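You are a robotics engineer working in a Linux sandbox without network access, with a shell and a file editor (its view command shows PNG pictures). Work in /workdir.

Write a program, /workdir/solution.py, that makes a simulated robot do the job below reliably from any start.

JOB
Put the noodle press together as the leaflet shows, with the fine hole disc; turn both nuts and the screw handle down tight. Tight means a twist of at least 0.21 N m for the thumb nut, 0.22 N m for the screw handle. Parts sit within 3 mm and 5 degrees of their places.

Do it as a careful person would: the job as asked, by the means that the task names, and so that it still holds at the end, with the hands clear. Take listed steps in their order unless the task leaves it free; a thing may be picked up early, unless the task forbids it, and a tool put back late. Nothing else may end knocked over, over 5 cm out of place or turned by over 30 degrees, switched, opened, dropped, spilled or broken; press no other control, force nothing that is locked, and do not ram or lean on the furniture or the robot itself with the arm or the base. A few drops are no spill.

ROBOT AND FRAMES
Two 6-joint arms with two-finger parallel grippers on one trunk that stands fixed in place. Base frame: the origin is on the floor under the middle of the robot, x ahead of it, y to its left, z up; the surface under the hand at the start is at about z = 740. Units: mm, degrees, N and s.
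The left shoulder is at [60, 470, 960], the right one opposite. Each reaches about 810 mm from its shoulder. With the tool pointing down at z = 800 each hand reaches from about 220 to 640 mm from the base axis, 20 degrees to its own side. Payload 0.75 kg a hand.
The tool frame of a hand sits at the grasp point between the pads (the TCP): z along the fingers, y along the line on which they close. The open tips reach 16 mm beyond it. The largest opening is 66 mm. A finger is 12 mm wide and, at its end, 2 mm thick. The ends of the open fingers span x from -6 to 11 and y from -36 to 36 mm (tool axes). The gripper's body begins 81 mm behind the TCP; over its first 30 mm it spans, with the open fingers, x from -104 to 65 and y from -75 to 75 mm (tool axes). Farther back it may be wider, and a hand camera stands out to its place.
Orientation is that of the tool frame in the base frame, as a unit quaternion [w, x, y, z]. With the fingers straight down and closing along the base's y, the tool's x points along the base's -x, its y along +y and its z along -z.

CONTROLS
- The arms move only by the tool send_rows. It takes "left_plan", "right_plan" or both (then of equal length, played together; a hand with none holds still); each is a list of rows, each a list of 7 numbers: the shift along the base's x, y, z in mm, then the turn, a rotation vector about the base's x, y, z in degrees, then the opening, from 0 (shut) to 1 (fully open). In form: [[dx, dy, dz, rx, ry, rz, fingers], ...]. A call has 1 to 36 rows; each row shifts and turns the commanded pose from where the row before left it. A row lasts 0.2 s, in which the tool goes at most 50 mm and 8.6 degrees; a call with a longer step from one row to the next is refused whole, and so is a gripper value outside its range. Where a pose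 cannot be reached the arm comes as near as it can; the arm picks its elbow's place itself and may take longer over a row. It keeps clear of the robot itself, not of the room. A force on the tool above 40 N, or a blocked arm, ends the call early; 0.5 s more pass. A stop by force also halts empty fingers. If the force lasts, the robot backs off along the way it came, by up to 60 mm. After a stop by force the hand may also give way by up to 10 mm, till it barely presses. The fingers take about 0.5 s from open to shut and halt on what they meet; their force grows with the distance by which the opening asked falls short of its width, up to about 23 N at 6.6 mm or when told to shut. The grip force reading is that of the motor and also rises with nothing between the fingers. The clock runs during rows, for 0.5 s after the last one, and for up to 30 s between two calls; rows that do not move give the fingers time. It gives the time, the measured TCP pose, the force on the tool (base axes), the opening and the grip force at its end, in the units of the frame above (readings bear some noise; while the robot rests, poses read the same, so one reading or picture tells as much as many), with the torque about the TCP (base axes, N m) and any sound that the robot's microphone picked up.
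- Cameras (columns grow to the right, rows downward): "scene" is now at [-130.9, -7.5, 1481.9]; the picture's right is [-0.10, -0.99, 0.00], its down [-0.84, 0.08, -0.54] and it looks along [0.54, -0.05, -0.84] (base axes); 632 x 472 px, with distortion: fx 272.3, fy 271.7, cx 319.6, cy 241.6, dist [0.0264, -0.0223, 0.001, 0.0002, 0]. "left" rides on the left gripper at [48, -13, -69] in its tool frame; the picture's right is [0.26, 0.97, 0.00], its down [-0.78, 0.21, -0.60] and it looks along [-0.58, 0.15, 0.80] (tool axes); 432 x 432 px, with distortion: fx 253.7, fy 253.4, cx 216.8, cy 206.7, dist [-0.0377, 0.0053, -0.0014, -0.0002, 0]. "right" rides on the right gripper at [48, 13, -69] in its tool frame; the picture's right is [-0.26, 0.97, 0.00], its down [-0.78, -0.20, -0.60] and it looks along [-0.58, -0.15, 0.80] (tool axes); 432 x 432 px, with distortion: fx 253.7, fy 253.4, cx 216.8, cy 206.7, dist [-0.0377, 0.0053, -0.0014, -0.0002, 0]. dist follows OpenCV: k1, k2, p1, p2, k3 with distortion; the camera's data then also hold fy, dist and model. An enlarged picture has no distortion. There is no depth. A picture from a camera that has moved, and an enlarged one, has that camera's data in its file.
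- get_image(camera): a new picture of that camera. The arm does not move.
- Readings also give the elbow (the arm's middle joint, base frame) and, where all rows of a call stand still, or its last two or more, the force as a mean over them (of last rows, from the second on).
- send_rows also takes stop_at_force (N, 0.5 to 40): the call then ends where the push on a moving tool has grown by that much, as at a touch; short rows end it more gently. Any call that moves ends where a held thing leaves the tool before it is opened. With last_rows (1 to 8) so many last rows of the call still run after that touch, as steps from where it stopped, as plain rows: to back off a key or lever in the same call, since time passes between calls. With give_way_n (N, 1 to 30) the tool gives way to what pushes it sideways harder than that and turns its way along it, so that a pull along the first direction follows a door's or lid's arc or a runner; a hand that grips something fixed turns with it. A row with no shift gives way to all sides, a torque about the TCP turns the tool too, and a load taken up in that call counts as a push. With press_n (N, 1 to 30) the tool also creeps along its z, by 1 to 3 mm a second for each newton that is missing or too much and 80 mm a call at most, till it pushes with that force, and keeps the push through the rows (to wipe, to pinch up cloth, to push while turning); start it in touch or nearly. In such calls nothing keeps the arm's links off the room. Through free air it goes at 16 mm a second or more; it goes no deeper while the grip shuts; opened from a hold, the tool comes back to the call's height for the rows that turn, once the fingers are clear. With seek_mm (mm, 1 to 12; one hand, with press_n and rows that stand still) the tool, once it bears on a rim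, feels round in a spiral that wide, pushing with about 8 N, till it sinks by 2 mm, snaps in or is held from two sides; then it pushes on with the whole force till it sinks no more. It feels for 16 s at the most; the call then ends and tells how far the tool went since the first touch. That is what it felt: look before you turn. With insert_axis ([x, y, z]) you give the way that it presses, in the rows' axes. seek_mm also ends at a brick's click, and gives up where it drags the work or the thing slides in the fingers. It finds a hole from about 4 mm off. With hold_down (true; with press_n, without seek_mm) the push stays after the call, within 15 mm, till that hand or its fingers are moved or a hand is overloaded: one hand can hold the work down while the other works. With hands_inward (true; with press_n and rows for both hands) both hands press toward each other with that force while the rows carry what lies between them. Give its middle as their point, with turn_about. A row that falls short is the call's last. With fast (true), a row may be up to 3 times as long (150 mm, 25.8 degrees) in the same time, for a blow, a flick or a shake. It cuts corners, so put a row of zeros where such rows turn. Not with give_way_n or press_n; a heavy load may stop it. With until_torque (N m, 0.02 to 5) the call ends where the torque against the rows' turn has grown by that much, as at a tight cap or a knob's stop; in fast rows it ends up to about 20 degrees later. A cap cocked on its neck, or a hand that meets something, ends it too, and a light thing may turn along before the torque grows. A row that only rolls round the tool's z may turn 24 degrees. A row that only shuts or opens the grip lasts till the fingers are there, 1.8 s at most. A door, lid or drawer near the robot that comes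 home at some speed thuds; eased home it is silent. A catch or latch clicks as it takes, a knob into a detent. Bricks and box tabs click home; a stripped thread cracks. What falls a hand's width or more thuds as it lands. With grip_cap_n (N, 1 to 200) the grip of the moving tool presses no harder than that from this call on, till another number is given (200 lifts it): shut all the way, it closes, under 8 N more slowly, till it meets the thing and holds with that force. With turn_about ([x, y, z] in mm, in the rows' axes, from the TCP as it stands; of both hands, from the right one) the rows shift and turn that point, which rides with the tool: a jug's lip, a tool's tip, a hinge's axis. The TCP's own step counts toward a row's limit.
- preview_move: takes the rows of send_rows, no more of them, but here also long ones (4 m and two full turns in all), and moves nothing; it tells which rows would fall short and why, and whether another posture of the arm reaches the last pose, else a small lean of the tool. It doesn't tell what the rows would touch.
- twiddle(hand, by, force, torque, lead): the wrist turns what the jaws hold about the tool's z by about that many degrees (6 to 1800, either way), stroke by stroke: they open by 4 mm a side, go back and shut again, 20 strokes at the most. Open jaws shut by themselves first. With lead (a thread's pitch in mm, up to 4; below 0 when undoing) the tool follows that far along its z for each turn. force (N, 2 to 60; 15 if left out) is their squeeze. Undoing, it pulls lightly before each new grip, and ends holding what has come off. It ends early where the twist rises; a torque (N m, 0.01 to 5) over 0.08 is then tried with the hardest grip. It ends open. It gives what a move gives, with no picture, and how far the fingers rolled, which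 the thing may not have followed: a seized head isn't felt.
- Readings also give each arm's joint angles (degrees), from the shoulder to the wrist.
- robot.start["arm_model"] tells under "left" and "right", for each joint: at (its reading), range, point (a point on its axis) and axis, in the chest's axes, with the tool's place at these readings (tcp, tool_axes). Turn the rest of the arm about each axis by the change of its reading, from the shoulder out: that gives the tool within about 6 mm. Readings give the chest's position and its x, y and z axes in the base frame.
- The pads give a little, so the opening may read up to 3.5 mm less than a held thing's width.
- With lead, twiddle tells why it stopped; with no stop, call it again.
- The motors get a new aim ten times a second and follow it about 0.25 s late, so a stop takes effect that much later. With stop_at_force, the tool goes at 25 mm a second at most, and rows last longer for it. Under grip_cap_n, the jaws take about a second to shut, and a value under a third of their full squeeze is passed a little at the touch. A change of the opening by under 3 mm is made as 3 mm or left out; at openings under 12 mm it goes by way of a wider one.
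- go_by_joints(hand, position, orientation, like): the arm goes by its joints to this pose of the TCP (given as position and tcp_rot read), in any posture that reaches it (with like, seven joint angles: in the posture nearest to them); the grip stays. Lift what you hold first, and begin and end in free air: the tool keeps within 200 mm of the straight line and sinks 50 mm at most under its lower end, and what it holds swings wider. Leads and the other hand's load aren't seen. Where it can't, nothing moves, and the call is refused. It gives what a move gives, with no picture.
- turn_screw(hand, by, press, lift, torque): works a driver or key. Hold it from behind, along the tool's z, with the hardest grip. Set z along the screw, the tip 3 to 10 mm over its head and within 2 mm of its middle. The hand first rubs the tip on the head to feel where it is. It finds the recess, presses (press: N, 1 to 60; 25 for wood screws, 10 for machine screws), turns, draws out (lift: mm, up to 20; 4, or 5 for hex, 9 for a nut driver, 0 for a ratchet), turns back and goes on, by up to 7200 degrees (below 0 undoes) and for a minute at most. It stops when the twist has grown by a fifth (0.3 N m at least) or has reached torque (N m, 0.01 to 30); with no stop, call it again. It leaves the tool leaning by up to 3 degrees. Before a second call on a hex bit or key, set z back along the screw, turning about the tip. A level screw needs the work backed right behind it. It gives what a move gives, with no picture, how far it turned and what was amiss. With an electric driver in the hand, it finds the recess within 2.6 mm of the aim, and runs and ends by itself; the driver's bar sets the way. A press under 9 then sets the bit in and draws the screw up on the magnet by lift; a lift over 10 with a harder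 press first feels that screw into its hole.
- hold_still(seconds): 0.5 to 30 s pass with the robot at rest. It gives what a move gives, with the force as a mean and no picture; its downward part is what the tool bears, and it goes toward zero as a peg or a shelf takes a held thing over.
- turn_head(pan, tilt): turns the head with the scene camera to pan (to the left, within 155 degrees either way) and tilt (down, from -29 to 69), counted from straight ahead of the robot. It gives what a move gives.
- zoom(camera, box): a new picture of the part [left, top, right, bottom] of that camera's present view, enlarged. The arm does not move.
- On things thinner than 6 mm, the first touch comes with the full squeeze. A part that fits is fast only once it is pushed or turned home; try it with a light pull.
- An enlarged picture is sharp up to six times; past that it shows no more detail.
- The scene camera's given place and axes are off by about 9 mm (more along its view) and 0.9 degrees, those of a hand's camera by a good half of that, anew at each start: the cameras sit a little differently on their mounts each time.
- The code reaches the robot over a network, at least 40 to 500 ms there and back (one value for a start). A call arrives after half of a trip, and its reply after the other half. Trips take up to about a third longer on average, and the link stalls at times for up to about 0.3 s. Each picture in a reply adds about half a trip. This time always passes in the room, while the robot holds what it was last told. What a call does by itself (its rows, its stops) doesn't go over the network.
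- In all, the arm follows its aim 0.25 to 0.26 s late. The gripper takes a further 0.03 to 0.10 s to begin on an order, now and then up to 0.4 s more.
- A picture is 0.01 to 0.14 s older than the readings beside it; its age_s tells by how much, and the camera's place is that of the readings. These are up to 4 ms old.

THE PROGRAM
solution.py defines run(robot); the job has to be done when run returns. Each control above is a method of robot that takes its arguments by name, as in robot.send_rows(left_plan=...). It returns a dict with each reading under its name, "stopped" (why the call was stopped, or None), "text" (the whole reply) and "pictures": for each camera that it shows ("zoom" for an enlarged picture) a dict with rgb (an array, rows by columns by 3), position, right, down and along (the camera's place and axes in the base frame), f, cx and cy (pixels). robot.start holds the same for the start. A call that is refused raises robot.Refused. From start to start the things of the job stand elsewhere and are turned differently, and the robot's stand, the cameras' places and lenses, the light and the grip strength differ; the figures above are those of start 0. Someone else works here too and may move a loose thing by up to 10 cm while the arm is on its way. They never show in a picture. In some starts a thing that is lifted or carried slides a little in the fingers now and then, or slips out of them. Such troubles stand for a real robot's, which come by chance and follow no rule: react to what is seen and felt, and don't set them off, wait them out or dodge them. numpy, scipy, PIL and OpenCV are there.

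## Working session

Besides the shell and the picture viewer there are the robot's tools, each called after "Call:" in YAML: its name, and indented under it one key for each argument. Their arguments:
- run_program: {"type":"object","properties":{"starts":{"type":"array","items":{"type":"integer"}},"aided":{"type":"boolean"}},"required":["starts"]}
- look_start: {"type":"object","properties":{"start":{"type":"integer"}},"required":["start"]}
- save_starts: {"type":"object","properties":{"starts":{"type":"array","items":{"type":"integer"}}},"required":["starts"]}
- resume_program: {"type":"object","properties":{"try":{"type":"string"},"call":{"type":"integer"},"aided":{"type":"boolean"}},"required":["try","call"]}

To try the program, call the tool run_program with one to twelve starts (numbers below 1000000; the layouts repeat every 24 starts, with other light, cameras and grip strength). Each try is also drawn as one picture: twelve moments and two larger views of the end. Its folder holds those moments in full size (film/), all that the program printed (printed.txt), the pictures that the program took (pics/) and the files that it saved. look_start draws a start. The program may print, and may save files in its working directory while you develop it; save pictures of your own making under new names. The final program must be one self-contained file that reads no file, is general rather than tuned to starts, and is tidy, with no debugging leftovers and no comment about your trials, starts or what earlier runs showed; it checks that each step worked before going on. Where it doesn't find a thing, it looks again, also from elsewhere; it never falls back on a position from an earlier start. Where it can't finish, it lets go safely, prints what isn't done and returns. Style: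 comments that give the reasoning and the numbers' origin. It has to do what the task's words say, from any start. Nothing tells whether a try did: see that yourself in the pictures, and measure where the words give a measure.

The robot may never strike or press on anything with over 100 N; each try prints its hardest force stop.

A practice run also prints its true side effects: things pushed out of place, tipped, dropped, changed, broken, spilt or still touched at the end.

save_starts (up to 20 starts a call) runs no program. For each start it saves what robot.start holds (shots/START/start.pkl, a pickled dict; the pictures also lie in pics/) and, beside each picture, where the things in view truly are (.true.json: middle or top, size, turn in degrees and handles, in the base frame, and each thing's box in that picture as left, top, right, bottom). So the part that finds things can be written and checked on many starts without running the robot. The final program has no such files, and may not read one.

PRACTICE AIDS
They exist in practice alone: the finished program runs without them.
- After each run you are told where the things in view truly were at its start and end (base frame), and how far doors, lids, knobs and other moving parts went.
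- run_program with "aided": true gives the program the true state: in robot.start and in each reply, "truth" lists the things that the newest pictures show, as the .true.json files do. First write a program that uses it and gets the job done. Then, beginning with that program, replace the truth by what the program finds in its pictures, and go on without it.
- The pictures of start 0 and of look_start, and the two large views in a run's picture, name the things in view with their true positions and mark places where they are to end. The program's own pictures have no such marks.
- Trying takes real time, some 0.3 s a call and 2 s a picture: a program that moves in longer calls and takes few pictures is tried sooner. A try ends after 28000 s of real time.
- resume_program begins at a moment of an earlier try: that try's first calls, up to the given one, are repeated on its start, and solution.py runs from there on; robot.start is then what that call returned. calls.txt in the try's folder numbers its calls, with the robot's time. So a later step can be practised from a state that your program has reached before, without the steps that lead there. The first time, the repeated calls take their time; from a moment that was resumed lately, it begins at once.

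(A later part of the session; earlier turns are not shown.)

View /workdir/runs/055_start265/film.png

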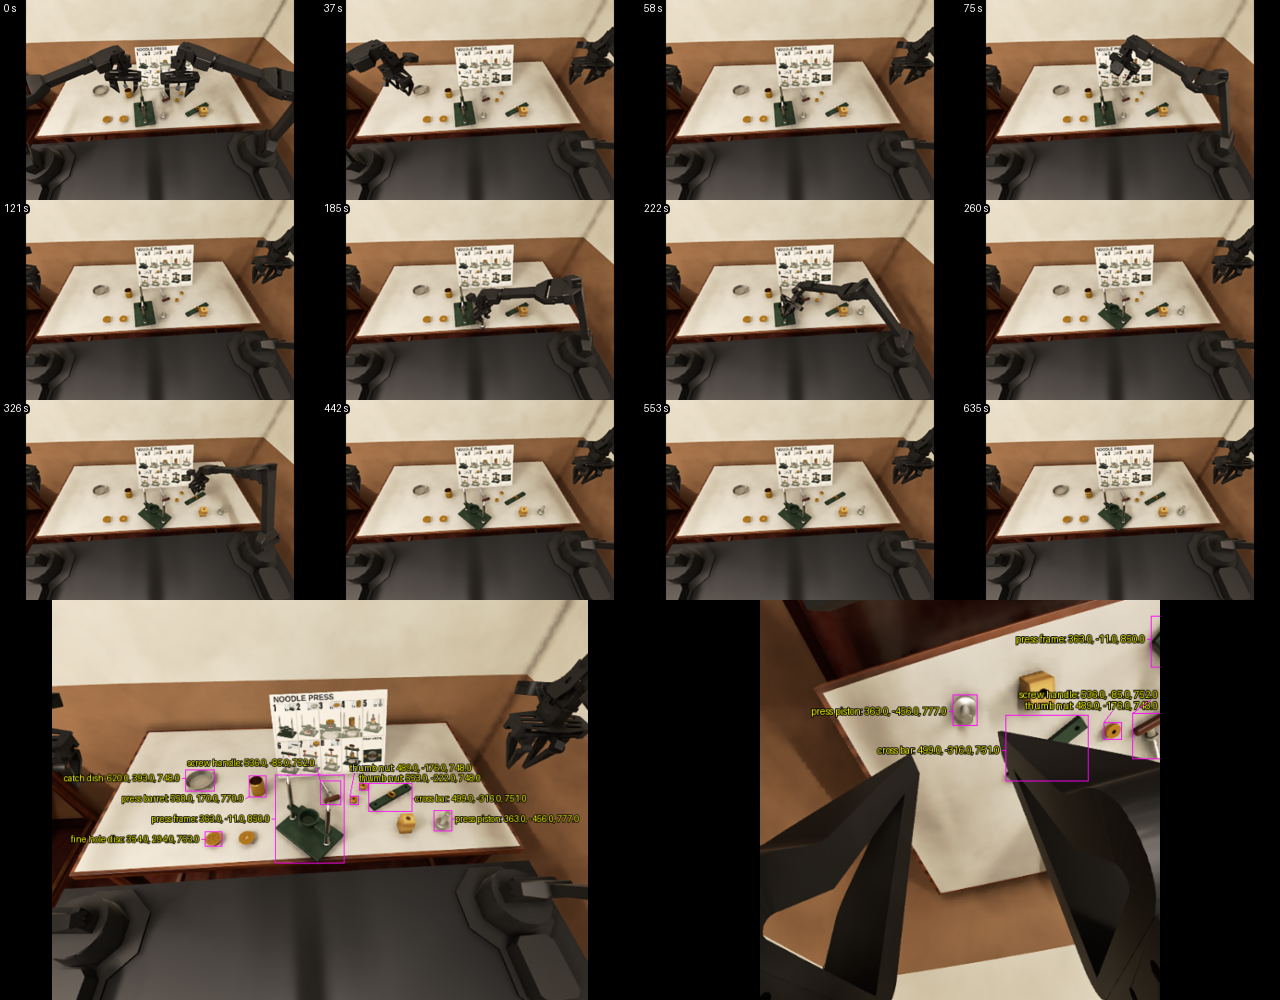

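```bash
cd /workdir; cat src/90_job.py
```

```text
# ---------------------------------------------------------------- the job

class Job:
    def __init__(self, robot):
        self.rig = Rig(robot)
        new = functools.partial(Thing, self.rig.belief)
        self.leaflet, self.frame, self.block = new(LEAFLET), new(FRAME), new(BLOCK)
        self.dish, self.barrel, self.piston, self.bar, self.screw = map(new, (DISH, BARREL, PISTON, BAR, SCREW))
        self.discs = [new(DISC, raised=STAND_TOP), new(DISC, raised=STAND_TOP)]
        self.nuts = [new(NUT, "first nut"), new(NUT, "second nut")]
        # Large things are searched for first: a small one may fit a part of a large one.
        self.loose = [self.frame, self.bar, self.dish, self.screw, self.barrel, self.block, self.piston,
                      *self.discs, *self.nuts]
        self.done = []

    def pending(self):
        """The parts still to go on, in the leaflet's order, each with its seat and how closely it is lined up
        (a third of its play)."""
        frame = self.frame
        steps = [(self.dish, Seat(frame, pose((0, 0, BASE_TOP)), lift=50, drop=0.5, sideways=92), 0.8),
                 # The fingers do not fit into the ring beside the disc, so it is let go where it was lined up.
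                 (self.discs[0], Seat(frame, pose((0, 0, LEDGE)), 15, 60, drop=15 + HOVER), 0.7),
                 (self.barrel, Seat(frame, pose((0, 0, LEDGE + 3)), 12, 50), 1.0),
                 (self.piston, Seat(self.barrel, pose(), 60, 25), 0.6),
                 (self.bar, Seat(frame, pose((0, 0, BAR_SEAT)), 30, 20), 0.7),
                 # The nuts and the screw slide on freely; only their last 7 and 10 mm are turned.
                 (self.nuts[0], Seat(frame, pose((-STUD, 0, NUT_SEAT)), 16, 12, drop=7, plumb=True), 0.6),
                 (self.nuts[1], Seat(frame, pose((STUD, 0, NUT_SEAT)), 16, 12, drop=7, plumb=True), 0.6),
                 (self.screw, Seat(frame, pose((0, 0, BOSS_TOP - 57)), 57, 10, drop=10, plumb=True), 0.8)]
        return [step for step in steps if step[0] not in self.done]

    # ---- looking

    def overview(self):
        return self.rig.head.panorama(np.r_[grid(*ZONE.T, (TABLE, TABLE + 100)), [[850, 0, TABLE + 290]]])

    def wake(self):
        """Finds the things, and how the arms and cameras truly stand to them."""
        rig = self.rig
        for arm in rig.arms:
            arm.follow(arm.eased([arm.goal, PARK]))
        view = self.overview()
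        rig.discover(view, [self.leaflet], np.array([[560, -350], [900, 350]]))
        rig.discover(view, self.loose)
        rig.near = near_edge(view)
        self.discs.sort(key=lambda disc: -hole_count(view, disc) if disc in rig.things else -FEW_HOLES)
        for arm in rig.arms:
            with contextlib.suppress(Trouble):  # every later picture adds to the calibration, too
                self.calibrate(arm)
        for disc in [disc for disc in self.discs if disc in rig.things]:
            stand = Thing(rig.belief, STAND)
            stand.put(None, STAND.lying(*disc.place[:2, 3]), flat(2))
            rig.things.append(stand)

    def calibrate(self, arm):
        """Ties the hand's camera to its fingers, and both to the table, by pictures from several poses."""
        rig = self.rig
        rig.park(rig.other(arm))
        rig.travel(arm, np.array([-35 * np.sign(arm.link.shoulder[1]), -10, 100, 0, 90, 0]))
        for opening in (10, 33, WIDEST):
            arm.grip(opening)
            rig.observe(View(arm.camera.enlarge((40, 90), (382, 432)), arm.camera), arm)
        for rolls in ((-30, 0, 30), (-120, -90, 90, 120)) if self.frame in rig.things else ():
            q = rig.vantage(arm, apply(self.frame.place, [(0, 0, 80)]), 330, rolls, but=self.frame)
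            if q is not None:
                rig.travel(arm, q)
                view = arm.camera.shoot()
                for thing in sorted(rig.things, key=lambda thing: thing is not self.frame):
                    if arm.camera.sees(thing.outline)[1].mean() > 0.7:
                        rig.observe(view, thing)

    def survey(self):
        """Checks where everything stands, since someone may have moved it, and searches for what is missing."""
        def in_doubt(thing):
            if thing not in rig.things:
                return True
            thing.loosen(flat(0.7, 0.5))
            whole = len(Trace(view, thing.shape, thing.place, whole=True))
            return not rig.observe(view, thing) and rig.shown(view, thing) > 0.6 * whole

        rig = self.rig
        for arm in rig.arms:
            rig.park(arm)
        view = self.overview()
        # The frame is never hidden, and where it is missed, nothing else can be judged.
        if in_doubt(self.frame):
            rig.forget(self.frame)
            self.frame.refuted = []
            rig.discover(view, [self.frame])
        if self.frame not in rig.things:
            self.sweep(self.frame, 420)
        rig.discover(view, [thing for thing in self.loose[1:] if thing.parent is None and in_doubt(thing)])
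        rig.ghosts = []

    def look_from_afar(self, points, distance):
        """A picture of these points from the nearer free hand that gets a sight of them; None if neither does."""
        rig = self.rig
        for arm in sorted(rig.arms, key=lambda arm: norm(points[0] - arm.link.shoulder)):
            q = None if arm.load else rig.vantage(arm, points, distance)
            if q is not None:
                rig.park(rig.other(arm))
                rig.travel(arm, q)
                arm.grip(WIDEST)
                return arm.camera.shoot()
        return None

    def sweep(self, thing, distance=300):
        """Searches the table with the hands' cameras, beginning where the thing was last."""
        rig = self.rig
        spots = [thing.middle * (1, 1, 0) + TABLE * UP, *grid((330, 480, 630), range(-450, 451, 180), [TABLE])]
        for spot in sorted(spots, key=lambda spot: norm(spot - thing.middle)):
            view = self.look_from_afar(spot + ring_of(40, 15), distance)
            if view:
                rig.discover(view, [thing])
            if thing in rig.things:
                # A print on the leaflet or an edge of something else may fit by chance, but not from two places.
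                view = self.look_from_afar(thing.outline, 0.8 * distance)
                if view is None or rig.observe(view, thing):
                    return
                rig.forget(thing)
        raise Trouble(f"the {thing.name} is not to be found")

    def seek(self, thing, seat):
        """Finds a part that the scene camera does not show on the table: it may have dropped into its seat."""
        rig, last = self.rig, thing.place
        place = shifted(seat.turned(thing.kind, yaw_of(last) - yaw_of(seat.place)).place, seat.drop * seat.plumb * UP)
        view = self.look_from_afar(apply(place, thing.kind.balls[:, :3]), 230)
        if view and rig.observe(view, self.frame):
            thing.put(seat.parent, place, [3, 3, 4, 4, 4, 10])
            # The empty ring has edges much like those of a disc, but not its colour.
            empty = thing.kind is DISC and colour_share(view, colours(view), DISC, thing.place)[0] < 0.3
            if not empty and rig.observe(view, thing, least=0.55):
                rig.things.append(thing)
                return
            thing.put(None, last, np.zeros(6))
        self.sweep(thing)

    # ---- building

    def at_hand(self, thing):
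        """Whether a part lies on the table, ready to be taken."""
        return thing in self.rig.things and thing.parent is None and not thing.upside_down

    def movable(self, but=None):
        return [thing for thing, _, _ in self.pending() if self.at_hand(thing) and thing.kind is not DISC and thing is not but]

    def shift(self, move):
        pick(self.rig, move.arm, move.thing, move.grip)
        lay_down(self.rig, move.arm, move.seat)

    def able(self):
        return [arm for arm in self.rig.arms if workable(arm, self.frame.place)]

    def nearest(self):
        return min(self.able() or self.rig.arms, key=lambda arm: norm(self.frame.middle - arm.link.shoulder))

    def next_move(self, thing, seat):
        """The move that brings the thing to its seat or nearer to that; None if there is none."""
        arms = self.able() if seat.plumb else self.rig.arms
        return Planner(self.rig, thing).route(seat, arms) or make_room(self.rig, thing, seat, arms, self.movable(but=thing))

    def rehearse(self, haul=None):
        """Plans the rest of the job, after a haul if one is given, without moving. Gives the number of parts that
        would be left over and the cost of the moves up to there."""
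        def suppose(move):
            move.thing.parent, move.thing.local = move.seat.parent, move.seat.local
            # Each time that a part is laid down is a risk, most of all for the thin disc.
            costs.append(move.cost + (0 if move.seat.parent else 8 if move.thing.kind is DISC else 2))

        rig, steps, costs = self.rig, self.pending(), [haul.cost if haul else 0]
        saved = [(thing, thing.parent, thing.local) for thing in rig.things]
        try:
            for thing in haul.in_way if haul else ():
                move = out_of_way(rig, self.frame, haul, thing)
                if not move:
                    return len(steps), np.inf
                suppose(move)
            self.frame.local = haul.path[-1] if haul else self.frame.local
            for k, (thing, seat, _) in enumerate(steps):
                for _ in range(4):
                    move = self.at_hand(thing) and self.next_move(thing, seat)
                    if not move:
                        break
                    suppose(move)
                if self.at_hand(thing) or seat.plumb and not self.able():
                    return len(steps) - k, sum(costs)
            return 0, sum(costs)
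        finally:
            for thing, parent, local in saved:
                thing.parent, thing.local = parent, local

    def haul(self):
        """Pulls the frame elsewhere, after clearing its way, if the job cannot be finished where it stands and gets
        farther there. Tells whether it did."""
        rig, best = self.rig, ((self.rehearse()[0], -np.inf), None)
        for arm in rig.arms if best[0][0] else ():
            whole = 0
            for haul in itertools.islice(choice_of_hauls(rig, arm, self.frame, self.movable()), 12):
                outcome = self.rehearse(haul)
                best, whole = min(best, (outcome, haul), key=rating), whole + (outcome[0] == 0)
                if whole == 2:
                    break
        haul = best[1]
        if haul:
            for thing in haul.in_way:
                move = out_of_way(rig, self.frame, haul, thing)
                if not move:
                    raise Trouble(f"the {thing.name} is in the frame's way")
                self.shift(move)
            self.doubt_dish()
            drag(rig, self.frame, haul)
        return bool(haul)

    def doubt_dish(self):
        """The dish stands loose on the base, so it is measured again whenever that may have shaken it."""
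        self.done = [thing for thing in self.done if thing is not self.dish]

    def carry(self, move, within):
        """Takes a part to its seat."""
        rig, thing, arm = self.rig, move.thing, move.arm
        pick(rig, arm, thing, move.grip)
        if thing is self.screw:
            fold(rig, arm, self.frame)
        if not as_planned(arm, move.grip.hold):
            move = Planner(rig, thing).direct(move.seat, [arm])
        if not move:
            raise Trouble(f"the {thing.name} does not get to its place as it lies in the fingers")
        bring(rig, arm, move.seat)
        insert(rig, arm, move.seat, within)

    def fetch(self, thing, seat, within):
        """Makes one move toward getting the thing into its seat; gives the arm that has put it there, if one has."""
        held = thing.parent in self.rig.arms
        if thing.kind in FROM_BELOW and thing.upside_down:
            turn_over(self.rig, thing)
            return None
        # The frame is best pulled near while it is bare.
        if not held and not (self.done and self.able()) and self.haul():
            return None
        move = self.next_move(thing, seat)
        if move and move.seat.parent:
            self.carry(move, within)
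            return move.arm
        if held and not (move and move.thing is thing):
            self.put_aside(thing.parent)
        elif move:
            self.shift(move)
        elif not self.haul():
            if thing.parent is None:  # it may not lie as it seemed to from afar
                self.rig.forget(thing)
                self.sweep(thing)
            raise Trouble(f"neither hand gets the {thing.name} to its place")
        return None

    def advance(self, thing, seat, within):
        """Gets on with one step; tells whether the thing is now in its seat, and tight if it screws."""
        def entered():
            """Whether the thing is in its seat, or lacks only being turned down or centred."""
            aside, _, tilt = misfit(thing, seat)
            nearly = seat.plumb and aside < 4 or seat.sideways and aside < 20 and tilt < 4
            return seated(thing, seat) or thing.parent is seat.parent and nearly

        rig = self.rig
        for arm in rig.arms:
            if arm.load not in (None, thing):
                self.put_aside(arm)
        if thing not in rig.things:
            self.seek(thing, seat)
        if thing.parent is seat.parent and not (seat.plumb or seat.sideways):
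            inspect(rig, self.nearest(), thing, [1, 1, 2, 2, 2, 1])  # it got there by way of a mishap
        if thing.parent is seat.parent and not entered():
            see_to(rig, self.nearest(), thing, seat, views=2)
        if not entered():
            arm = self.fetch(thing, seat, within)
            if arm is None:
                return False
            if not entered():
                raise Trouble(f"the {thing.name} does not sit right")
        elif seat.plumb and not self.able():
            if not self.haul():
                raise Trouble("the frame cannot be brought within reach")
            return False
        else:
            arm = self.nearest()
        if seat.plumb:
            screw_home(rig, arm, thing, seat)
        elif seat.sideways:
            # Half of the 3 mm allowed, or two thirds once other parts are in the way of the hand.
            centre(rig, arm, thing, seat, within, 2.0 if self.done else 1.5)
        if not seated(thing, seat):
            raise Trouble(f"the {thing.name} is off its place")
        if thing is self.bar:  # it lies level on the posts, with 0.75 mm of play round the studs
            thing.put(seat.parent, seat.place, flat(0.4, 0.3))
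        return True

    def build(self):
        """Works on the first step that is not done, till all are or one has gone wrong a dozen times."""
        mishaps = collections.Counter()
        for _ in range(70):
            if not self.pending():
                return
            thing, seat, within = self.pending()[0]
            try:
                self.recover(afresh=mishaps[thing] % 3 == 2)
                self.survey()
                if self.advance(thing, seat, within):
                    self.done.append(thing)
                    if thing is self.screw:
                        self.doubt_dish()
            except Exception as trouble:  # a fit that fails numerically is no worse than a step that fails
                mishaps[thing] += 1
                if mishaps[thing] == 12:
                    raise
                print(f"Trying again, as {trouble}.")
                for arm in self.rig.arms:
                    arm.shunned = np.r_[arm.shunned, [arm.q]]
                if isinstance(trouble, WrongDisc):
                    self.discs.reverse()

    # ---- when something goes wrong

    def put_aside(self, arm):
        """Lays what a hand holds on a free spot, so that it can be taken afresh."""
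        move = Planner(self.rig, arm.load).aside([arm], lambda place: 0)
        if move:
            with contextlib.suppress(Trouble):
                lay_down(self.rig, arm, move.seat)
        if arm.load:
            set_down(self.rig, arm)

    def recover(self, afresh):
        """After a mishap: opens the hands that hold nothing, and if asked, puts down what the others hold."""
        for arm in self.rig.arms:
            if arm.load and not holds(arm, arm.held.width):
                self.rig.forget(arm.load)
            if arm.load and afresh:
                self.put_aside(arm)
            elif not arm.load and arm.order == 0:
                arm.grip(min(arm.opening + 12, WIDEST))

    def leave(self):
        """Leaves the hands empty and clear."""
        for act in (lambda: self.recover(afresh=True), *(functools.partial(self.rig.park, arm) for arm in self.rig.arms)):
            try:
                act()
            except Exception as trouble:
                print(f"While clearing the hands: {trouble}.")


def run(robot):
    job = Job(robot)
    try:
        job.wake()
        job.build()
    except Exception as trouble:  # whatever it is, the hands still have to let go safely
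        print(f"Giving up, as {trouble}.")
    job.leave()
    undone = [thing.name for thing, _, _ in job.pending()]
    print("Not done: " + ", ".join(undone) if undone else "The press is put together, and the nuts and the screw are tight.")
```

```bash
cd /workdir; sed -n 1,200p src/70_arm.py
```

```text
# ---------------------------------------------------------------- moving one arm

class Trouble(Exception):
    """A step did not work as it should."""


class WrongDisc(Trouble):
    """Seen from near, the disc is not the one with the fine holes."""


# Joint ranges, less a margin for the friction: a command out of reach would be cut short without notice.
LOW, HIGH = np.array([-120, -60, 28, -120, 8, -170.0]), np.array([120, 70, 165, 120, 122, 170.0])
PARK = np.array([0, -25, 105, 0, 100, 0.0])  # high at its own side, out of the scene camera's way
JOINT_ERROR = [1.0, 0.6, 0.8, 2.5, 1.7, 1.5]  # standard deviation of true angle less reading
STRAY = np.array([1.5, 1.5, 1.5, 0.3, 0.3, 0.3])  # the rest of the error, which changes over some 60 degrees of travel
RUN_UP = np.array([0.45, 0.68, 0.6, 0.68, 0.75, 1.2])  # the last stretch of a fine move: 3 to 5 mm for each joint
# The bar weighs 6 N, nearly the payload, and the barrel 2.5 N. With the middle of the hand some 25 mm farther
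# from the shoulder than this, that joint no longer lifts them.
CARRY = {BAR: 550.0, BARREL: 625.0}


def spare(q):
    """How far the joints are from the ends of their ranges."""
    return np.minimum(q - LOW, HIGH - q).min()


class Arm(Node):
    """Where the hand truly is, and how to get it somewhere in spite of the joints' friction.

    Friction acts like play: a joint moves only while its command is a whole band ahead of it. goal is where
    the joints are meant to be and pull is how far the command is ahead of that, in bands.
    """

    def __init__(self, rig, hand):
        self.rig, self.hand, self.link = rig, hand, Linkage(rig.last, hand)
        self.belief, self.parent, self.slots = rig.belief, None, rig.belief.add(self, 15)
        self.belief.spread[self.slots, self.slots] = np.diag(np.square([*JOINT_ERROR, 1.5, 1.5, 1.5, *STRAY]))
        self.errors = np.zeros(15)  # of six joints, of the shoulder's place, and the stray part
        self.q = self.joints
        self.update()
        self.goal, self.pull = self.q, np.zeros(6)
        self.order, self.load, self.held = WIDEST, None, None  # the opening asked for; what it carries, and by which grip
        self.shunned = np.zeros((0, 6))  # joint angles at which something went wrong
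        self.camera = Camera(rig, hand, self, [3.5] * 3 + [0.35] * 3)

    # ---- where it is

    def reading(self, name):
        return self.rig.last[f"{self.hand}_{name}"]

    @property
    def joints(self):
        return np.delete(self.reading("joint angles"), 2) * self.link.mirror

    @property
    def twist(self):
        """The torque against turning clockwise, with the wrist's own friction in it."""
        return -self.read[:3, 2] @ self.reading("torque")

    @property
    def opening(self):
        return round(max(self.reading("opening"), 0) * 2) / 2

    @property
    def hold(self):
        """Its grip, as the load was last seen to lie in it."""
        return self.held._replace(hold=inv(self.load.local))

    def update(self):
        self.called = pose(self.reading("position"), Rotation.from_quat(np.roll(self.reading("tcp_rot"), -1)).as_matrix())
        self.note(self.called)

    def note(self, read):
        # The pose is given more finely than the joint angles are.
        q = self.link.inverse(read, self.joints)
        q = self.joints if q is None else q
        keep = np.exp(-max(norm((q - self.q) * (1, 1, 1, 1, 1, 0.3)) - 0.15, 0) / 60)
        stray = slice(self.slots.stop - 6, self.slots.stop)
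        self.belief.spread[stray] *= keep
        self.belief.spread[:, stray] *= keep
        self.belief.spread[stray, stray] += np.diag(STRAY ** 2) * (1 - keep ** 2)
        self.errors[9:] *= keep
        self.read, self.q = read, q
        self.correct(0)

    def correct(self, by):
        self.errors += by
        self.local = self.at(self.q)

    def rates(self):
        joints = [gap(self.local, self.at(self.q + step)) * 100 for step in np.eye(6) / 100]
        return np.c_[np.transpose(joints), np.eye(6, 3), np.eye(6)]

    @property
    def _rest(self):
        return self.errors[9:] + np.r_[self.errors[6:9], 0, 0, 0]

    def at(self, q):
        """The true pose of the tool at these readings."""
        return nudged(self.link.forward(q + self.errors[:6]), self._rest)

    def solve(self, tool, near=None):
        """The readings at which the tool truly has this pose; None if they are out of range."""
        q = self.link.inverse(nudged(tool, -self._rest), near)
        return q - self.errors[:6] if q is not None and spare(q - self.errors[:6]) > 0 else None

    def reach(self, tool, near=None):
        q = self.solve(tool, near)
        if q is None:
            raise Trouble(f"the {self.hand} hand cannot reach that far")
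        return q

    def balls(self, q=None, opening=None):
        """Balls that fill the fingers, and those that fill the rest of the hand and the forearm."""
        elbow, wrist, tool = self.link.chain((self.q if q is None else q) + self.errors[:6])
        tool = nudged(tool, self._rest)
        fingers, body = hand_balls(self.hand, self.opening if opening is None else opening)
        forearm = np.c_[np.linspace(elbow, wrist, 7), np.full(7, 40)]
        return moved_balls(tool, fingers), np.r_[moved_balls(tool, body), forearm]

    def overreach(self, tool, load):
        """The level shift that brings the hand near enough to its shoulder to lift a load of that kind."""
        inward = (self.link.shoulder - apply(tool, (0, 0, -100))) * (1, 1, 0)
        return unit(inward) * max(norm(inward) - CARRY.get(load, np.inf), 0)

    def strain(self, tools, obstacles, opening=WIDEST, least=3.0, load=None):
        """How awkward it is for the hand to go through these poses, with a load of that kind; infinite if it cannot."""
        if load in CARRY and any(norm(self.overreach(tool, load)) > 1 for tool in tools):
            return np.inf
        joints = [self.solve(tool) for tool in tools]
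        if any(q is None for q in joints) or np.ptp(joints, axis=0).max() > 60:
            return np.inf
        # Under the bar the elbow stays more bent, or the load would read as a blow.
        play, room = spare(np.array(joints) - (0, 0, 18 * (load is BAR), 0, 0, 0)), np.inf
        for q in joints[::-1]:
            fingers, body = self.balls(q, opening)
            # The bulky part of the hand is known less well than the fingers, and swings wider.
            room = min(room, obstacles.room(fingers, table=False), obstacles.room(body) - 5)
            if room < least or play < 2.5:
                return np.inf
        mishaps = (cdist(self.shunned, joints, "chebyshev").min(1) < 12).sum()
        return 4 / (room + 1 - least) ** 0.7 + 6 / play + abs(joints[0][3]) / 80 + abs(joints[0][5]) / 500 + mishaps ** 2

    # ---- moving

    def _send(self, rows, **options):
        """Plays the rows; gives the reason for a stop, if there was one."""
        for first in range(0, len(rows), 36):
            plan = [[*map(float, row), self.order / WIDEST] for row in rows[first:first + 36]]
            stopped = self.rig.call("send_rows", **{self.hand + "_plan": plan}, **options)["stopped"]
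            if stopped:
                self.forget_command()
                if "held thing left" in stopped:
                    if self.load:
                        self.rig.forget(self.load)
                    raise Trouble("a thing slipped out of the fingers")
                return stopped
        return None

    def slack(self, q):
        """How far each joint sags, and half its play. At the shoulder both grow with the load, so with the reach."""
        _, wrist, tool = self.link.chain(q)
        load = norm((wrist + 90 * tool[:3, 2] - self.link.shoulder)[:2]) / 500
        return (np.array([0, 1.45 * load + 0.15, 0.25, 0, -0.08, 0]),
                np.array([0.14, 0.77 * load + 0.45, 0.43, 0.16, 0.18, 0.14]))

    def command(self, q):
        sag, band = self.slack(q)
        return self.link.forward(q - sag + self.pull * band)

    def forget_command(self):
        """For when the robot has set the command to the measured pose."""
        sag, band = self.slack(self.q)
        self.goal, self.pull = self.q, (sag / band).clip(-1, 1)

    def follow(self, path, learn=1.0, **options):
        """Takes the joints along the path, a row for each point. Of what they then still lack, the share learn
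        is put down to the command, so that the next move makes up for it; in touch with something that is 0."""
        aim, mark, rows = self.command(self.goal), self.goal, []
        for q in path:
            moves = abs(q - mark) > 0.06
            self.pull, mark = np.where(moves, np.sign(q - mark), self.pull), np.where(moves, q, mark)
            step, aim = gap(aim, self.command(q)), self.command(q)
            # The force is reckoned from the joints' torques. The straighter the arm, the more of it their drag
            # and a load make, till a brisk move is stopped as if it had met something.
            longest = np.interp(q[2] - 20 * bool(self.load), (30, 75), (8, 49))
            count = int(max(norm(step[:3]) / longest, norm(step[3:]) / (23.5 if options.get("fast") else 8.5))) + 1
            rows += [step / count] * count
        idle = abs(np.diff([self.goal, *path], axis=0)).sum(0) < 0.15
        self.goal = path[-1]
        stopped = self._send(rows + [np.zeros(6)], **options)
        if stopped and "torque grew" not in stopped:
            raise Trouble(f"the {self.hand} hand met something")
        if not stopped:
            lack = learn * (self.goal - self.q)
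            self.goal, self.pull = self.goal - lack, (self.pull + idle * lack / self.slack(self.q)[1]).clip(-1, 1)
        return stopped

    def eased(self, stops, pace=36.0):
        """A path through these joint angles that starts and ends gently, at most pace mm a row."""
```

```bash
cd /workdir; cat src/85_plan.py
```

```text
# ---------------------------------------------------------------- where to take a thing, and how to get it to its place

# hold is the tool's pose in the thing's frame. A plumb grip is one by which the wrist can screw the thing home;
# a backward one is left along the fingers, as there is no room above it.
Grip = collections.namedtuple("Grip", "hold width opening cost plumb backward", defaults=[False])
Move = collections.namedtuple("Move", "cost thing arm grip seat")
HOVER = 6.0  # the height over a rim from which a thing is lowered


def aimed(point, depth, tilt=0.0, lean=0.0, x=2.0):
    """The tool pose that has a point so deep between the fingers, tilted about the line on which they close
    and leaning across it. The pads' middle is 2 mm to the tool's +x."""
    turn = rot((lean, 0, 0)) @ rot((0, 180 - tilt, 0))
    return pose(point - turn @ (x, 0, TIP - depth), turn)


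def grips(point, depth, width, opening, most, lean=0.0, base=pose(), cost=0.0, plumb=False, least=0):
    """Grips at every tilt from least to most. Tilting keeps the pads flat on upright walls, and adds to the reach."""
    return [Grip(base @ aimed(point, depth, tilt, lean), width, opening, cost + (tilt / 30) ** 2, plumb)
            for tilt in (*range(-60, 81, 10), 45, 55) if least <= abs(tilt) <= most]


def on_screw(x, z, yaw):
    """Frames at a point of the lying screw, in which a grip comes down on either flat side of the handle."""
    return [pose((x, 0, z), (side, 0, 0)) @ spun(yaw + turn) for side in (90, -90) for turn in (0, 180)]


def on_boss(yaw, tilt):
    """A grip on the bar's boss, which is only 8 mm high: the tips' lowest corner is at its foot."""
    hold = spun(yaw) @ aimed((0, 0, 0), 2, tilt, x=3.2 + np.clip(tilt / 6, -3.3, 3.3))
    return Grip(shifted(hold, (14.7 - lowest_tip(hold, 28)) * UP), 28, 42, 6 + (tilt / 30) ** 2, False)


GRIPS = {
    # The dish is too wide, so it is pinched by its wall. It hangs level when the fingers lean out with the
    # wall's inner side, by 21 degrees.
    DISH: grips((0, 46.5, 11.5), 6.5, 3.5, 12, 50, -21) + grips((0, -46.5, 11.5), 6.5, 3.5, 12, 50, 21),
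    DISC: grips((0, 0, 2), 4, 51, WIDEST, 50),
    BARREL: grips((0, 0, 44), 9, 50, WIDEST, 55),
    PISTON: grips((0, 0, 65), 9, 17.8, 40, 55),
    # The bar's weight swings it between the pads unless it is held near its middle. Far away, it can only be had
    # by its round boss, with the fingers pointing outward.
    BAR: [grip for x in (0, -10, 10, -20, 20) for grip in grips((x, 0, 8.5), 4.5, 30, 44, 50, cost=(x / 10) ** 2)]
         + [on_boss(yaw, tilt) for yaw in range(30, 151, 20) for tilt in range(-50, 51, 10)],
    NUT: [Grip(aimed((0, 0, 10), 4.5, x=0), 29.7, 46, 0, True), *grips((0, 0, 10), 4.5, 29.7, 46, 55)],
    # The screw can swing between fingers that hold its handle by the ends. By its shank, or by one half of
    # the handle, it is only carried.
    SCREW: [grip for base in on_screw(0, 90, 90) for grip in grips((0, 0, 0), 6.5, 62, WIDEST, 30, base=base, plumb=True)]
           + [grip for base in on_screw(0, 44, 90) for grip in grips((0, 0, 0), 7, 12, 30, 55, base=base)]
           + [grip for base in on_screw(-21, 90, 0) + on_screw(21, 90, 0)
              for grip in grips((0, 0, 0), 5.5, 18, 34, 55, base=base, cost=3)],
}
# What has toppled is stood up by a grip that is nearly level once it stands. A shallow one will do where it lies
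# on something. Where there is no room for these, it is first moved as it lies, by a grip from its side.
RIGHTING = {BARREL: grips((0, 0, 44), 9, 50, WIDEST, 70, least=60),
            PISTON: [grip for z, depth, cost in ((50, 9, 0), (65, 9, 1), (50, 4.5, 3), (65, 4.5, 4))
                     for grip in grips((0, 0, z), depth, 17.8, 36, 80, cost=cost, least=50)]}
FROM_SIDE = {kind: [grip for z, width in spots for turn in (0, 180)
                    for grip in grips((0, 0, 0), 6, width, width + 16, 40, base=pose((0, 0, z), (0, 90, 0)) @ spun(turn))]
             for kind, spots in ((BARREL, [(30, 50)]), (PISTON, [(10, 41.8), (40, 17.8)]), (NUT, [(10, 29.7)]))}
# A nut or the bar may land upside down. One hand then takes it from below and passes it to the other.
# On the bar, the two pairs of fingers need 2 cm between them.
FROM_BELOW = {NUT: grips((0, 0, -10), 4.5, 29.7, 46, 55, base=pose(turn=(180, 0, 0))),
              BAR: [grip for x in (0, -11, 11, -21, 21)
                    for grip in grips((x, 0, -5.5), 4.5, 30, 44, 50, base=pose(turn=(180, 0, 0)), cost=abs(abs(x) - 11) / 3)]}
FROM_ABOVE = {NUT: [GRIPS[NUT][0]._replace(hold=spun(spin) @ GRIPS[NUT][0].hold) for spin in range(0, 360, 30)],
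              BAR: [grip for spin in (0, 180) for x in (0, -11, 11, -21, 21)
                    for grip in grips((x, 0, 8.5), 4.5, 30, 44, 0, base=spun(spin), cost=(x / 10) ** 2)]}


def spins(kind):
    """The turns about its own axis that leave a thing looking the same."""
    return range(0, 360, kind.period or 10)


def way_out(tool, backward=False):
    """The steepest direction in which the fingers leave a thing without brushing it, or else straight back."""
    return -tool[:3, 2] if backward else unit(UP - tool[:3, 1] * tool[2, 1])


def released(grip):
    """The opening that lets go."""
    return min(grip.width + 12, grip.opening)


class Seat(collections.namedtuple("Seat", "parent local gate lift drop sideways plumb", defaults=(0, 35, 0, 0, False))):
    """Where a thing is to go: a pose on a parent (None for the table). Over that, in mm: gate is the rim that
    it has to pass, lift the height over the rim from which the hand first looks, and drop where it is let go.
    sideways is how far it has to come in from the side."""

    @property
    def place(self):
        return self.local if self.parent is None else self.parent.place @ self.local

    def turned(self, kind, angle):
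        middle = apply(self.local, (0, 0, kind.shape.middle[2]))
        return self._replace(local=turned_about(self.local, middle, angle * UP))

    def way(self, hold):
        """The tool's poses on the way in; the last but one hovers over the rim."""
        place = self.place
        tool = place @ hold
        way = [shifted(tool, (self.gate + HOVER) * UP), shifted(tool, self.drop * UP)]
        if self.sideways:
            side = self.parent.place[:3, 1]
            side = self.sideways * side * np.sign(side @ (tool - place)[:3, 3]) + 6 * UP
            way = [shifted(way[0], side), shifted(way[0], side / 3)] + way
        return [shifted(way[0], self.lift * UP)] + way


def in_line(held):
    """Whether a screw with this pose in the tool's frame points along the fingers."""
    return norm(swing(-held[:3, 2], UP)) < 8


def folding(arm, frame, held, obstacles):
    """The strain and the tool's poses of swinging the screw upright between the fingers, which hold it by the ends
    of its handle. Its shank goes under the cross bar's edge, and the hand rises round that edge."""
    def at(angle, clear=0.0, back=0.0):
        along = rot(angle * np.cross(UP, out)) @ UP
        across = np.cross(np.cross(UP, out), along)
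        # The shank, of radius 6, bears on the edge 18 mm from its tip.
        return pose(edge + (72 + back) * along + (6 + clear) * across - turn @ apply(held, HANDLE), turn)

    shank, options = -held[:3, 2], []
    start = np.degrees(np.arctan2(abs(shank[0]), shank[2]))
    for side in (1, -1):
        out, edge = side * frame.place[:3, 1], apply(frame.place, (0, side * 15, BAR_SEAT))
        turn = rot((0, 0, bearing(out * np.sign(shank[0])))) @ rot((0, 180, 0))
        # The soft arm gives way to the pads' friction by some 4 mm, so it aims that much beyond.
        arc = [at(angle) for angle in np.linspace(start, 0, int(start / 6) + 2)] + [at(0, -4)]
        way = [at(start, 10, 40), at(start, 10), *arc, at(0, 10), at(0, 10, 60)]
        options.append((arm.strain([way[0], *way[1::3]], obstacles), way))
    return min(options, key=rating)


class Planner:
    """Chooses hand, grip and turn for taking one thing somewhere. others are the kinds and poses of the rest."""

    def __init__(self, rig, thing, others=None, choice=None):
        self.rig, self.thing, self.kind = rig, thing, thing.kind
        self.others = rig.layout(but=[thing]) if others is None else others
        self.obstacles = Obstacles(self.others)
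        choice = choice or GRIPS[self.kind] + (RIGHTING.get(self.kind, []) if thing.toppled else [])
        self.grips = sorted(choice, key=lambda grip: grip.cost)
        self._takes = {}

    def take(self, arm, grip, place):
        """The least strain with which this grip takes the thing from a place, and the grip so turned."""
        key = arm, id(grip), place.tobytes()
        if key not in self._takes:
            base = self.rig.ground(apply(place, [self.kind.shape.middle]))[0]
            # The tips stay off the ground, at the cost of a shallower grip. Only for a disc they go right down.
            floor, shallow = (TABLE + base, 8) if self.kind is DISC else (TABLE + base + 1.5, 3)
            options, least = [(np.inf, None)], 1 if base else 3
            for backward in (False, True):
                for spin in spins(self.kind):
                    tool = place @ spun(spin) @ grip.hold
                    sunk = max(0, floor - lowest_tip(tool, grip.opening))
                    if tool[2, 2] < -0.45 and sunk < shallow:
                        tool = shifted(tool, sunk * UP)
                        way = [shifted(tool, by * way_out(tool, backward)) for by in (60, 25, 4 if base else 0)]
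                        cost = arm.strain(way, self.obstacles, grip.opening, least)
                        if np.isfinite(cost):  # a tall neighbour may fit between the open fingers, but not the shut ones
                            cost = max(cost, arm.strain(way, self.obstacles, grip.width, least))
                        if self.kind in CARRY and np.isfinite(cost):
                            cost += self.heave(arm, grip, tool, place)
                        # Fingers that close on a slope roll a lying thing away.
                        options.append((cost + sunk / 2 + 5 * abs(tool[2, 1]),
                                        grip._replace(hold=inv(place) @ tool, backward=backward)))
                self._takes[key] = min(options, key=rating)
                if self._takes[key][1]:
                    break
        return self._takes[key]

    def heave(self, arm, grip, tool, place):
        """The strain of lifting a heavy thing. One that lies too far out is first slid nearer along the table."""
        slide = arm.overreach(tool, self.kind)
        lane = [moved_balls(shifted(place, share * slide), self.kind.balls) for share in np.linspace(0.2, 1, 5)]
        if norm(slide) and self.obstacles.room(np.vstack(lane), table=False) < min(norm(slide) / 3, 12):
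            return np.inf
        way = [shifted(tool, slide + by * UP) for by in (25, 4)]
        return arm.strain(way, self.obstacles, grip.width, 1, self.kind) / 2 + norm(slide) / 20

    def options(self, arms, place=None):
        """Cost, hand and grip for each way to take the thing: from a place, or as it is now."""
        holder = self.thing.parent
        if place is None and holder in self.rig.arms:
            return [(0.0, holder, holder.hold)] * (holder in arms)
        place = self.thing.place if place is None else place
        takes = ((arm, *self.take(arm, grip, place)) for grip in self.grips for arm in arms)
        return ((cost + grip.cost, arm, grip) for arm, cost, grip in takes if grip)

    def takers(self):
        return [arm for arm in self.rig.arms if any(self.options([arm]))]

    def strain(self, arm, grip, seat):
        """The strain of taking the thing, so held, down to the seat just as that is turned."""
        way = seat.way(grip.hold)
        way[-1] = shifted(way[-1], (3 if seat.parent else 7) * UP)  # at the very end the fingers may touch
        back = [shifted(way[-1], by * way_out(way[-1], True)) for by in (20, 45) if seat.sideways]
        # Beside the ring there is just room for the shut fingers; as they open, one may brush it.
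        cost = arm.strain(way + back, self.obstacles, grip.width if seat.sideways else released(grip), 1, self.kind)
        if np.isfinite(cost):
            # Up to the seat itself, the thing needs room of its own.
            load = [moved_balls(tool @ inv(grip.hold), self.kind.balls) for tool in way[:-2 if seat.parent else None]]
            if self.obstacles.room(np.vstack(load), table=False) > (4 if seat.parent else 18):
                # With the camera beyond the bar's end, the bar does not hide the post that a nut is to go on.
                return cost + bool(seat.parent) * max(0, -(seat.local @ grip.hold)[:2, 0] @ seat.local[:2, 3] / STUD)
        return np.inf

    def put(self, arm, grip, seat):
        """The least strain with which the thing, so held, goes to the seat, and the seat so turned."""
        if seat.plumb and not grip.plumb:
            return np.inf, None
        if seat.plumb and self.kind is SCREW and not in_line(inv(grip.hold)):
            cost = folding(arm, seat.parent, inv(grip.hold), self.obstacles)[0]
            return cost, seat if np.isfinite(cost) else None
        if seat.parent and self.kind in RIGHTING and tilt_of(grip.hold) < 122:
            return np.inf, None  # from a nearly level hand, the camera does not see into the seat
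        angles = spins(self.kind) if seat.parent and self.kind is not SCREW else range(0, 360, 20)
        seats = [seat.turned(self.kind, angle) for angle in angles]
        return min([(np.inf, None), *((self.strain(arm, grip, seat), seat) for seat in seats)], key=rating)

    def putters(self, seat, arms):
        return [arm for arm in arms if any(self.put(arm, grip, seat)[1] for grip in self.grips)]

    def direct(self, seat, arms, place=None):
        """The best move straight to the seat; None if there is none."""
        best = None
        for cost, arm, grip in self.options(arms, place):
            if best and grip.cost > best.cost:
                break
            if not best or cost < best.cost:
                more, turned = self.put(arm, grip, seat)
                if turned and (not best or cost + more < best.cost):
                    best = Move(cost + more, self.thing, arm, grip, turned)
        return best

    def aside(self, toward, onward, lying=None):
        """The best move to a free spot on the table, near one of these arms. onward tells what it would cost
        to go on from a pose there, or None if that pose will not do. Unless told how it is to lie, the thing is
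        put the right way up."""
        def beyond(point, arms):
            return min(max(norm((point - arm.link.shoulder)[:2]) - 470, 0) for arm in arms)

        def promise(spot):
            room = self.obstacles.room(np.array([[*spot, radius]]), table=False, enough=60)
            return np.inf if room < 15 else (1.5 * beyond(spot, toward) + beyond(spot, takers) - 2 * room
                                             + 0.1 * norm(spot - self.thing.middle))

        takers = self.takers()
        if not takers:
            return None
        period, lying = (self.kind.period, self.kind.lying(0, 0)) if lying is None else (360, lying)
        lying = shifted(lying, -apply(lying, self.kind.shape.middle) * (1, 1, 0))
        radius = np.ptp(apply(lying, self.kind.balls[:, :3])[:, :2], axis=0).min() / 2
        spots = grid(np.arange(self.rig.near + 30 + radius, 600, 35), np.arange(-560, 561, 35), [TABLE + 10])
        moves = []
        for spot in sorted(spots, key=promise)[:90]:
            seat = Seat(None, shifted(lying, spot * (1, 1, 0)))
            # A first guess at the turn spares most of the search for a move.
            move = any(onward(seat.turned(self.kind, angle).place) is not None
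                       for angle in range(0, max(period, 1), 60)) and self.direct(seat, takers)
            if move and apply(move.seat.place, self.kind.balls[:, :3])[:, 0].min() > self.rig.near + 20:
                more = onward(move.seat.place)
                moves += [] if more is None else [move._replace(cost=move.cost + more)]
            if len(moves) == 3:
                break
        return min(moves, key=lambda move: move.cost, default=None)

    def route(self, seat, arms):
        """The move to the seat; or else one to a spot from which another hand or grip gets the thing there;
        or else one that at least brings it within reach of that other hand, if need be as it lies."""
        def onward(place):
            move = self.direct(seat, putters, place)
            return move and move.cost

        def taken(place):
            return min(map(rating, self.options(putters, place)), default=None)

        thing, move = self.thing, self.direct(seat, arms)
        putters = [] if move else self.putters(seat, arms)
        if putters:
            move = self.aside(putters, onward)
            if not move and (thing.toppled or not any(self.options(putters))):
                move = self.aside(putters, taken)
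            if not move and thing.toppled:
                lying = shifted(thing.place, (TABLE - thing.outline[:, 2].min()) * UP)
                move = Planner(self.rig, thing, self.others, FROM_SIDE[self.kind]).aside(putters, taken, lying)
        return move


def make_room(rig, thing, seat, arms, movable):
    """A move that takes away one of the movable parts, if that part keeps the thing from its seat."""
    def distance(other):
        return min(norm((other.middle - point)[:2]) for point in (thing.middle, seat.place[:3, 3]))

    for other in sorted((other for other in movable if distance(other) < 220), key=distance):
        rest = rig.layout(but=[thing, other])
        if Planner(rig, thing, rest).route(seat, arms):
            def onward(place):
                middle = apply(place, other.shape.middle)
                return 0 if min(norm((middle - point)[:2]) for point in (thing.middle, seat.place[:3, 3])) > 220 else None

            move = Planner(rig, other).aside(rig.arms, onward)
            if move:
                return move
    return None


def meeting(rig, thing, arm, hold):
    """The strain, this arm's pose and the other's grip for passing on a thing that it holds from below."""
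    other, best = rig.other(arm), (np.inf, None, None)
    room, side = Obstacles(rig.layout(but=[thing])), np.sign(arm.link.shoulder[1])
    for z, yaw, pitch, roll in itertools.product((900, 1000, 1100), (50, 70, 90), (0, 20, 40), range(0, 360, 30)):
        there = pose((400, 0, z), rot((0, 0, side * yaw)) @ rot((0, 90 + pitch, 0)) @ rot((0, 0, roll)))
        way = [shifted(there, -by * there[:3, 2]) for by in (60, 25, 0)]
        cost = z / 200 + other.strain(way, room, least=25, load=thing.kind)  # the lower, the shorter a fall
        for grip in FROM_ABOVE[thing.kind] if cost < best[0] else ():
            place = there @ inv(grip.hold)
            tool = place @ hold
            total = cost + grip.cost + arm.strain([tool, shifted(tool, -50 * tool[:3, 2])], room, least=25, load=thing.kind)
            if total < best[0] and room.room(moved_balls(place, thing.kind.balls)) > 25:
                giver = Obstacles([], np.vstack(arm.balls(arm.solve(tool), grip.width)))
                total += max(other.strain(way, giver, opening, 2) for opening in (grip.opening, grip.width))
                best = min(best, (total, tool, grip._replace(backward=True)), key=rating)
    return best


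# ---------------------------------------------------------------- bringing the frame within reach

# path holds the frame's poses; in_way the loose parts that lie on it.
Haul = collections.namedtuple("Haul", "cost arm post path in_way")
PINCH, BITE = 100.0, 17.0  # a post is pinched just over the bridge, lest the frame tip, and deep between the fingers


def workable(arm, frame, margin=0.0):
    """Whether this arm's wrist gets upright over both studs and over the screw, even margin mm farther out."""
    for point in ((0, 0, BOSS_TOP + 115), (-STUD, 0, STUD_TOP + 42), (STUD, 0, STUD_TOP + 42)):
        point = apply(frame, point)
        out = unit((point - arm.link.shoulder) * (1, 1, 0))
        q = arm.solve(pose(point + margin * out, rot((0, 0, bearing(out))) @ rot((0, 180, 0))))
        if q is None or spare(q) < 3:
            return False
    return True


def towed(frame, post, step):
    """The frame's pose after one post is pulled by a small step. It trails like a cart, held back by the friction
    under its base, which on average acts 62 mm from the middle."""
    across = np.cross(UP, frame[:3, 0]) * post
    turn = np.degrees(across @ step / (62 ** 2 + post ** 2))
    return shifted(turned_about(frame, apply(frame, (post, 0, 0)), turn * UP), step)


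def hauls(rig, arm, frame, movable):
    """All pulls on a post, straight or curved, that make the frame workable for this arm and keep it off what
    must stay; each as short as can be, and also drawn out by 4, 8 and 12 cm."""
    base = np.c_[grid(np.linspace(-85, 85, 9), np.linspace(-55, 55, 6), [8]), np.full(54, 10)]
    fixed = Obstacles(rig.layout(but=[thing for thing in rig.things if thing.root is frame or thing in movable]))
    loose = {thing: Obstacles([(thing.kind, thing.place)]) for thing in movable}
    at_start = fixed.room(moved_balls(frame.place, base), table=False)
    for post, aside, bend in itertools.product((-STUD, STUD), range(-80, 81, 10), (0, -2, 2, -4, 4)):
        way = bearing(arm.link.shoulder - apply(frame.place, (post, 0, 0))) + aside
        # A frame that is pushed by its rear post would jack-knife.
        pushed = max(0, 0.3 - np.sign(post) * np.cos(np.radians(way - yaw_of(frame.place))))
        path, overhang, beyond = [frame.place], 0, 0
        while len(path) < 42 and beyond <= 12:
            path = path + [towed(path[-1], post, 10 * rot((0, 0, way + bend * len(path)))[:, 0])]
            balls = moved_balls(path[-1], base)
            # A corner may stand out over the table's edge; with its middle near that, the frame would tip.
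            overhang = max(overhang, rig.near - balls[:, 0].min())
            if fixed.room(balls, table=False) < min(at_start - 1 + len(path), 14) or path[-1][0, 3] < rig.near + 40:
                break
            if workable(arm, path[-1], 12):
                if beyond % 4 == 0:
                    lane = np.vstack([moved_balls(place, base) for place in path[::-3]])
                    in_way = [thing for thing in movable if loose[thing].room(lane, table=False) < 15]
                    cost = len(path) / 8 + len(in_way) + 4 * pushed + overhang / 15 + abs(bend) / 6
                    yield Haul(cost, arm, post, path, in_way)
                beyond += 1


def layout_after(rig, frame, place, but=()):
    """The kinds and poses of the things, with the frame and what it bears moved to a place."""
    move = place @ inv(frame.place)
    return [(thing.kind, move @ thing.place if thing.root is frame else thing.place)
            for thing in rig.things if thing not in but]


def stretches(path):
    """A haul's path in even parts of up to 11 cm. In a longer one the pull turns too far from the hold."""
    marks = np.linspace(0, len(path) - 1, (len(path) - 2) // 11 + 2).round().astype(int)
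    return [path[first:last + 1] for first, last in zip(marks, marks[1:])]


def pinch(rig, haul, frame, stretch):
    """The strain and the tool's first pose for the best hold on the post over a stretch of the haul."""
    best, poses = (np.inf, None), [stretch[k] for k in (0, len(stretch) // 2, -1)]
    posts = [apply(place, (haul.post, 0, PINCH)) for place in poses]
    pull = unit(posts[-1] - posts[0])
    scenes = [Obstacles(layout_after(rig, frame, place, haul.in_way)) for place in poses]
    for yaw, tilt in itertools.product(range(0, 360, 15), (-55, -45, 35, 45, 55)):
        tool = upright(*posts[0], yaw) @ aimed((0, 0, 0), BITE, tilt)
        # The post creeps between the pads unless it is pulled along the line on which they close. The worst is a
        # pull that draws it toward their tips.
        cost = 3 * (1 - (tool[:3, 1] @ pull) ** 2) + 6 * max(0, -tool[:3, 2] @ pull)
        for post, scene in zip(posts, scenes):
            if cost < best[0]:
                there = shifted(tool, post - posts[0])
                cost += haul.arm.strain([shifted(there, by * way_off(tool)) for by in (45, 22, 0)], scene, 36) / 3
        best = min(best, (cost, tool), key=rating)
    return best


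def way_off(tool):
    """The direction in which tilted fingers leave an upright post."""
    return unit(unit(-tool[:3, 2] * (1, 1, 0)) + 0.4 * UP)


def choice_of_hauls(rig, arm, frame, movable):
    """The hauls that this arm can pinch, the easiest first, and of those that end alike only one."""
    ends = []
    for haul in sorted(hauls(rig, arm, frame, movable), key=rating)[:250]:
        if all(norm(gap(haul.path[-1], end) * (1, 1, 0, 0, 0, 2.5)) > 35 for end in ends):
            haul = haul._replace(cost=haul.cost + sum(pinch(rig, haul, frame, part)[0] for part in stretches(haul.path)))
            if np.isfinite(haul.cost):
                ends.append(haul.path[-1])
                # What the frame would shut in has to go first as well.
                shut_in = [thing for thing in movable if thing not in haul.in_way and not Planner(
                    rig, thing, layout_after(rig, frame, haul.path[-1], [thing, *haul.in_way])).takers()]
                yield haul._replace(in_way=haul.in_way + shut_in)


def out_of_way(rig, frame, haul, thing):
    """A move that takes a part off the frame's path, to where the hauling arm gets at it afterwards."""
    def onward(place):
        if lane.room(moved_balls(place, thing.kind.balls), table=False) > 25:
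            for grip in later.grips:
                cost = later.take(haul.arm, grip, place)[0] + grip.cost
                if np.isfinite(cost):
                    return cost
        return None

    lane = Obstacles([(FRAME, place) for place in haul.path[::-2]])
    later = Planner(rig, thing, layout_after(rig, frame, haul.path[-1], [thing]))
    return Planner(rig, thing).aside([haul.arm], onward)
```

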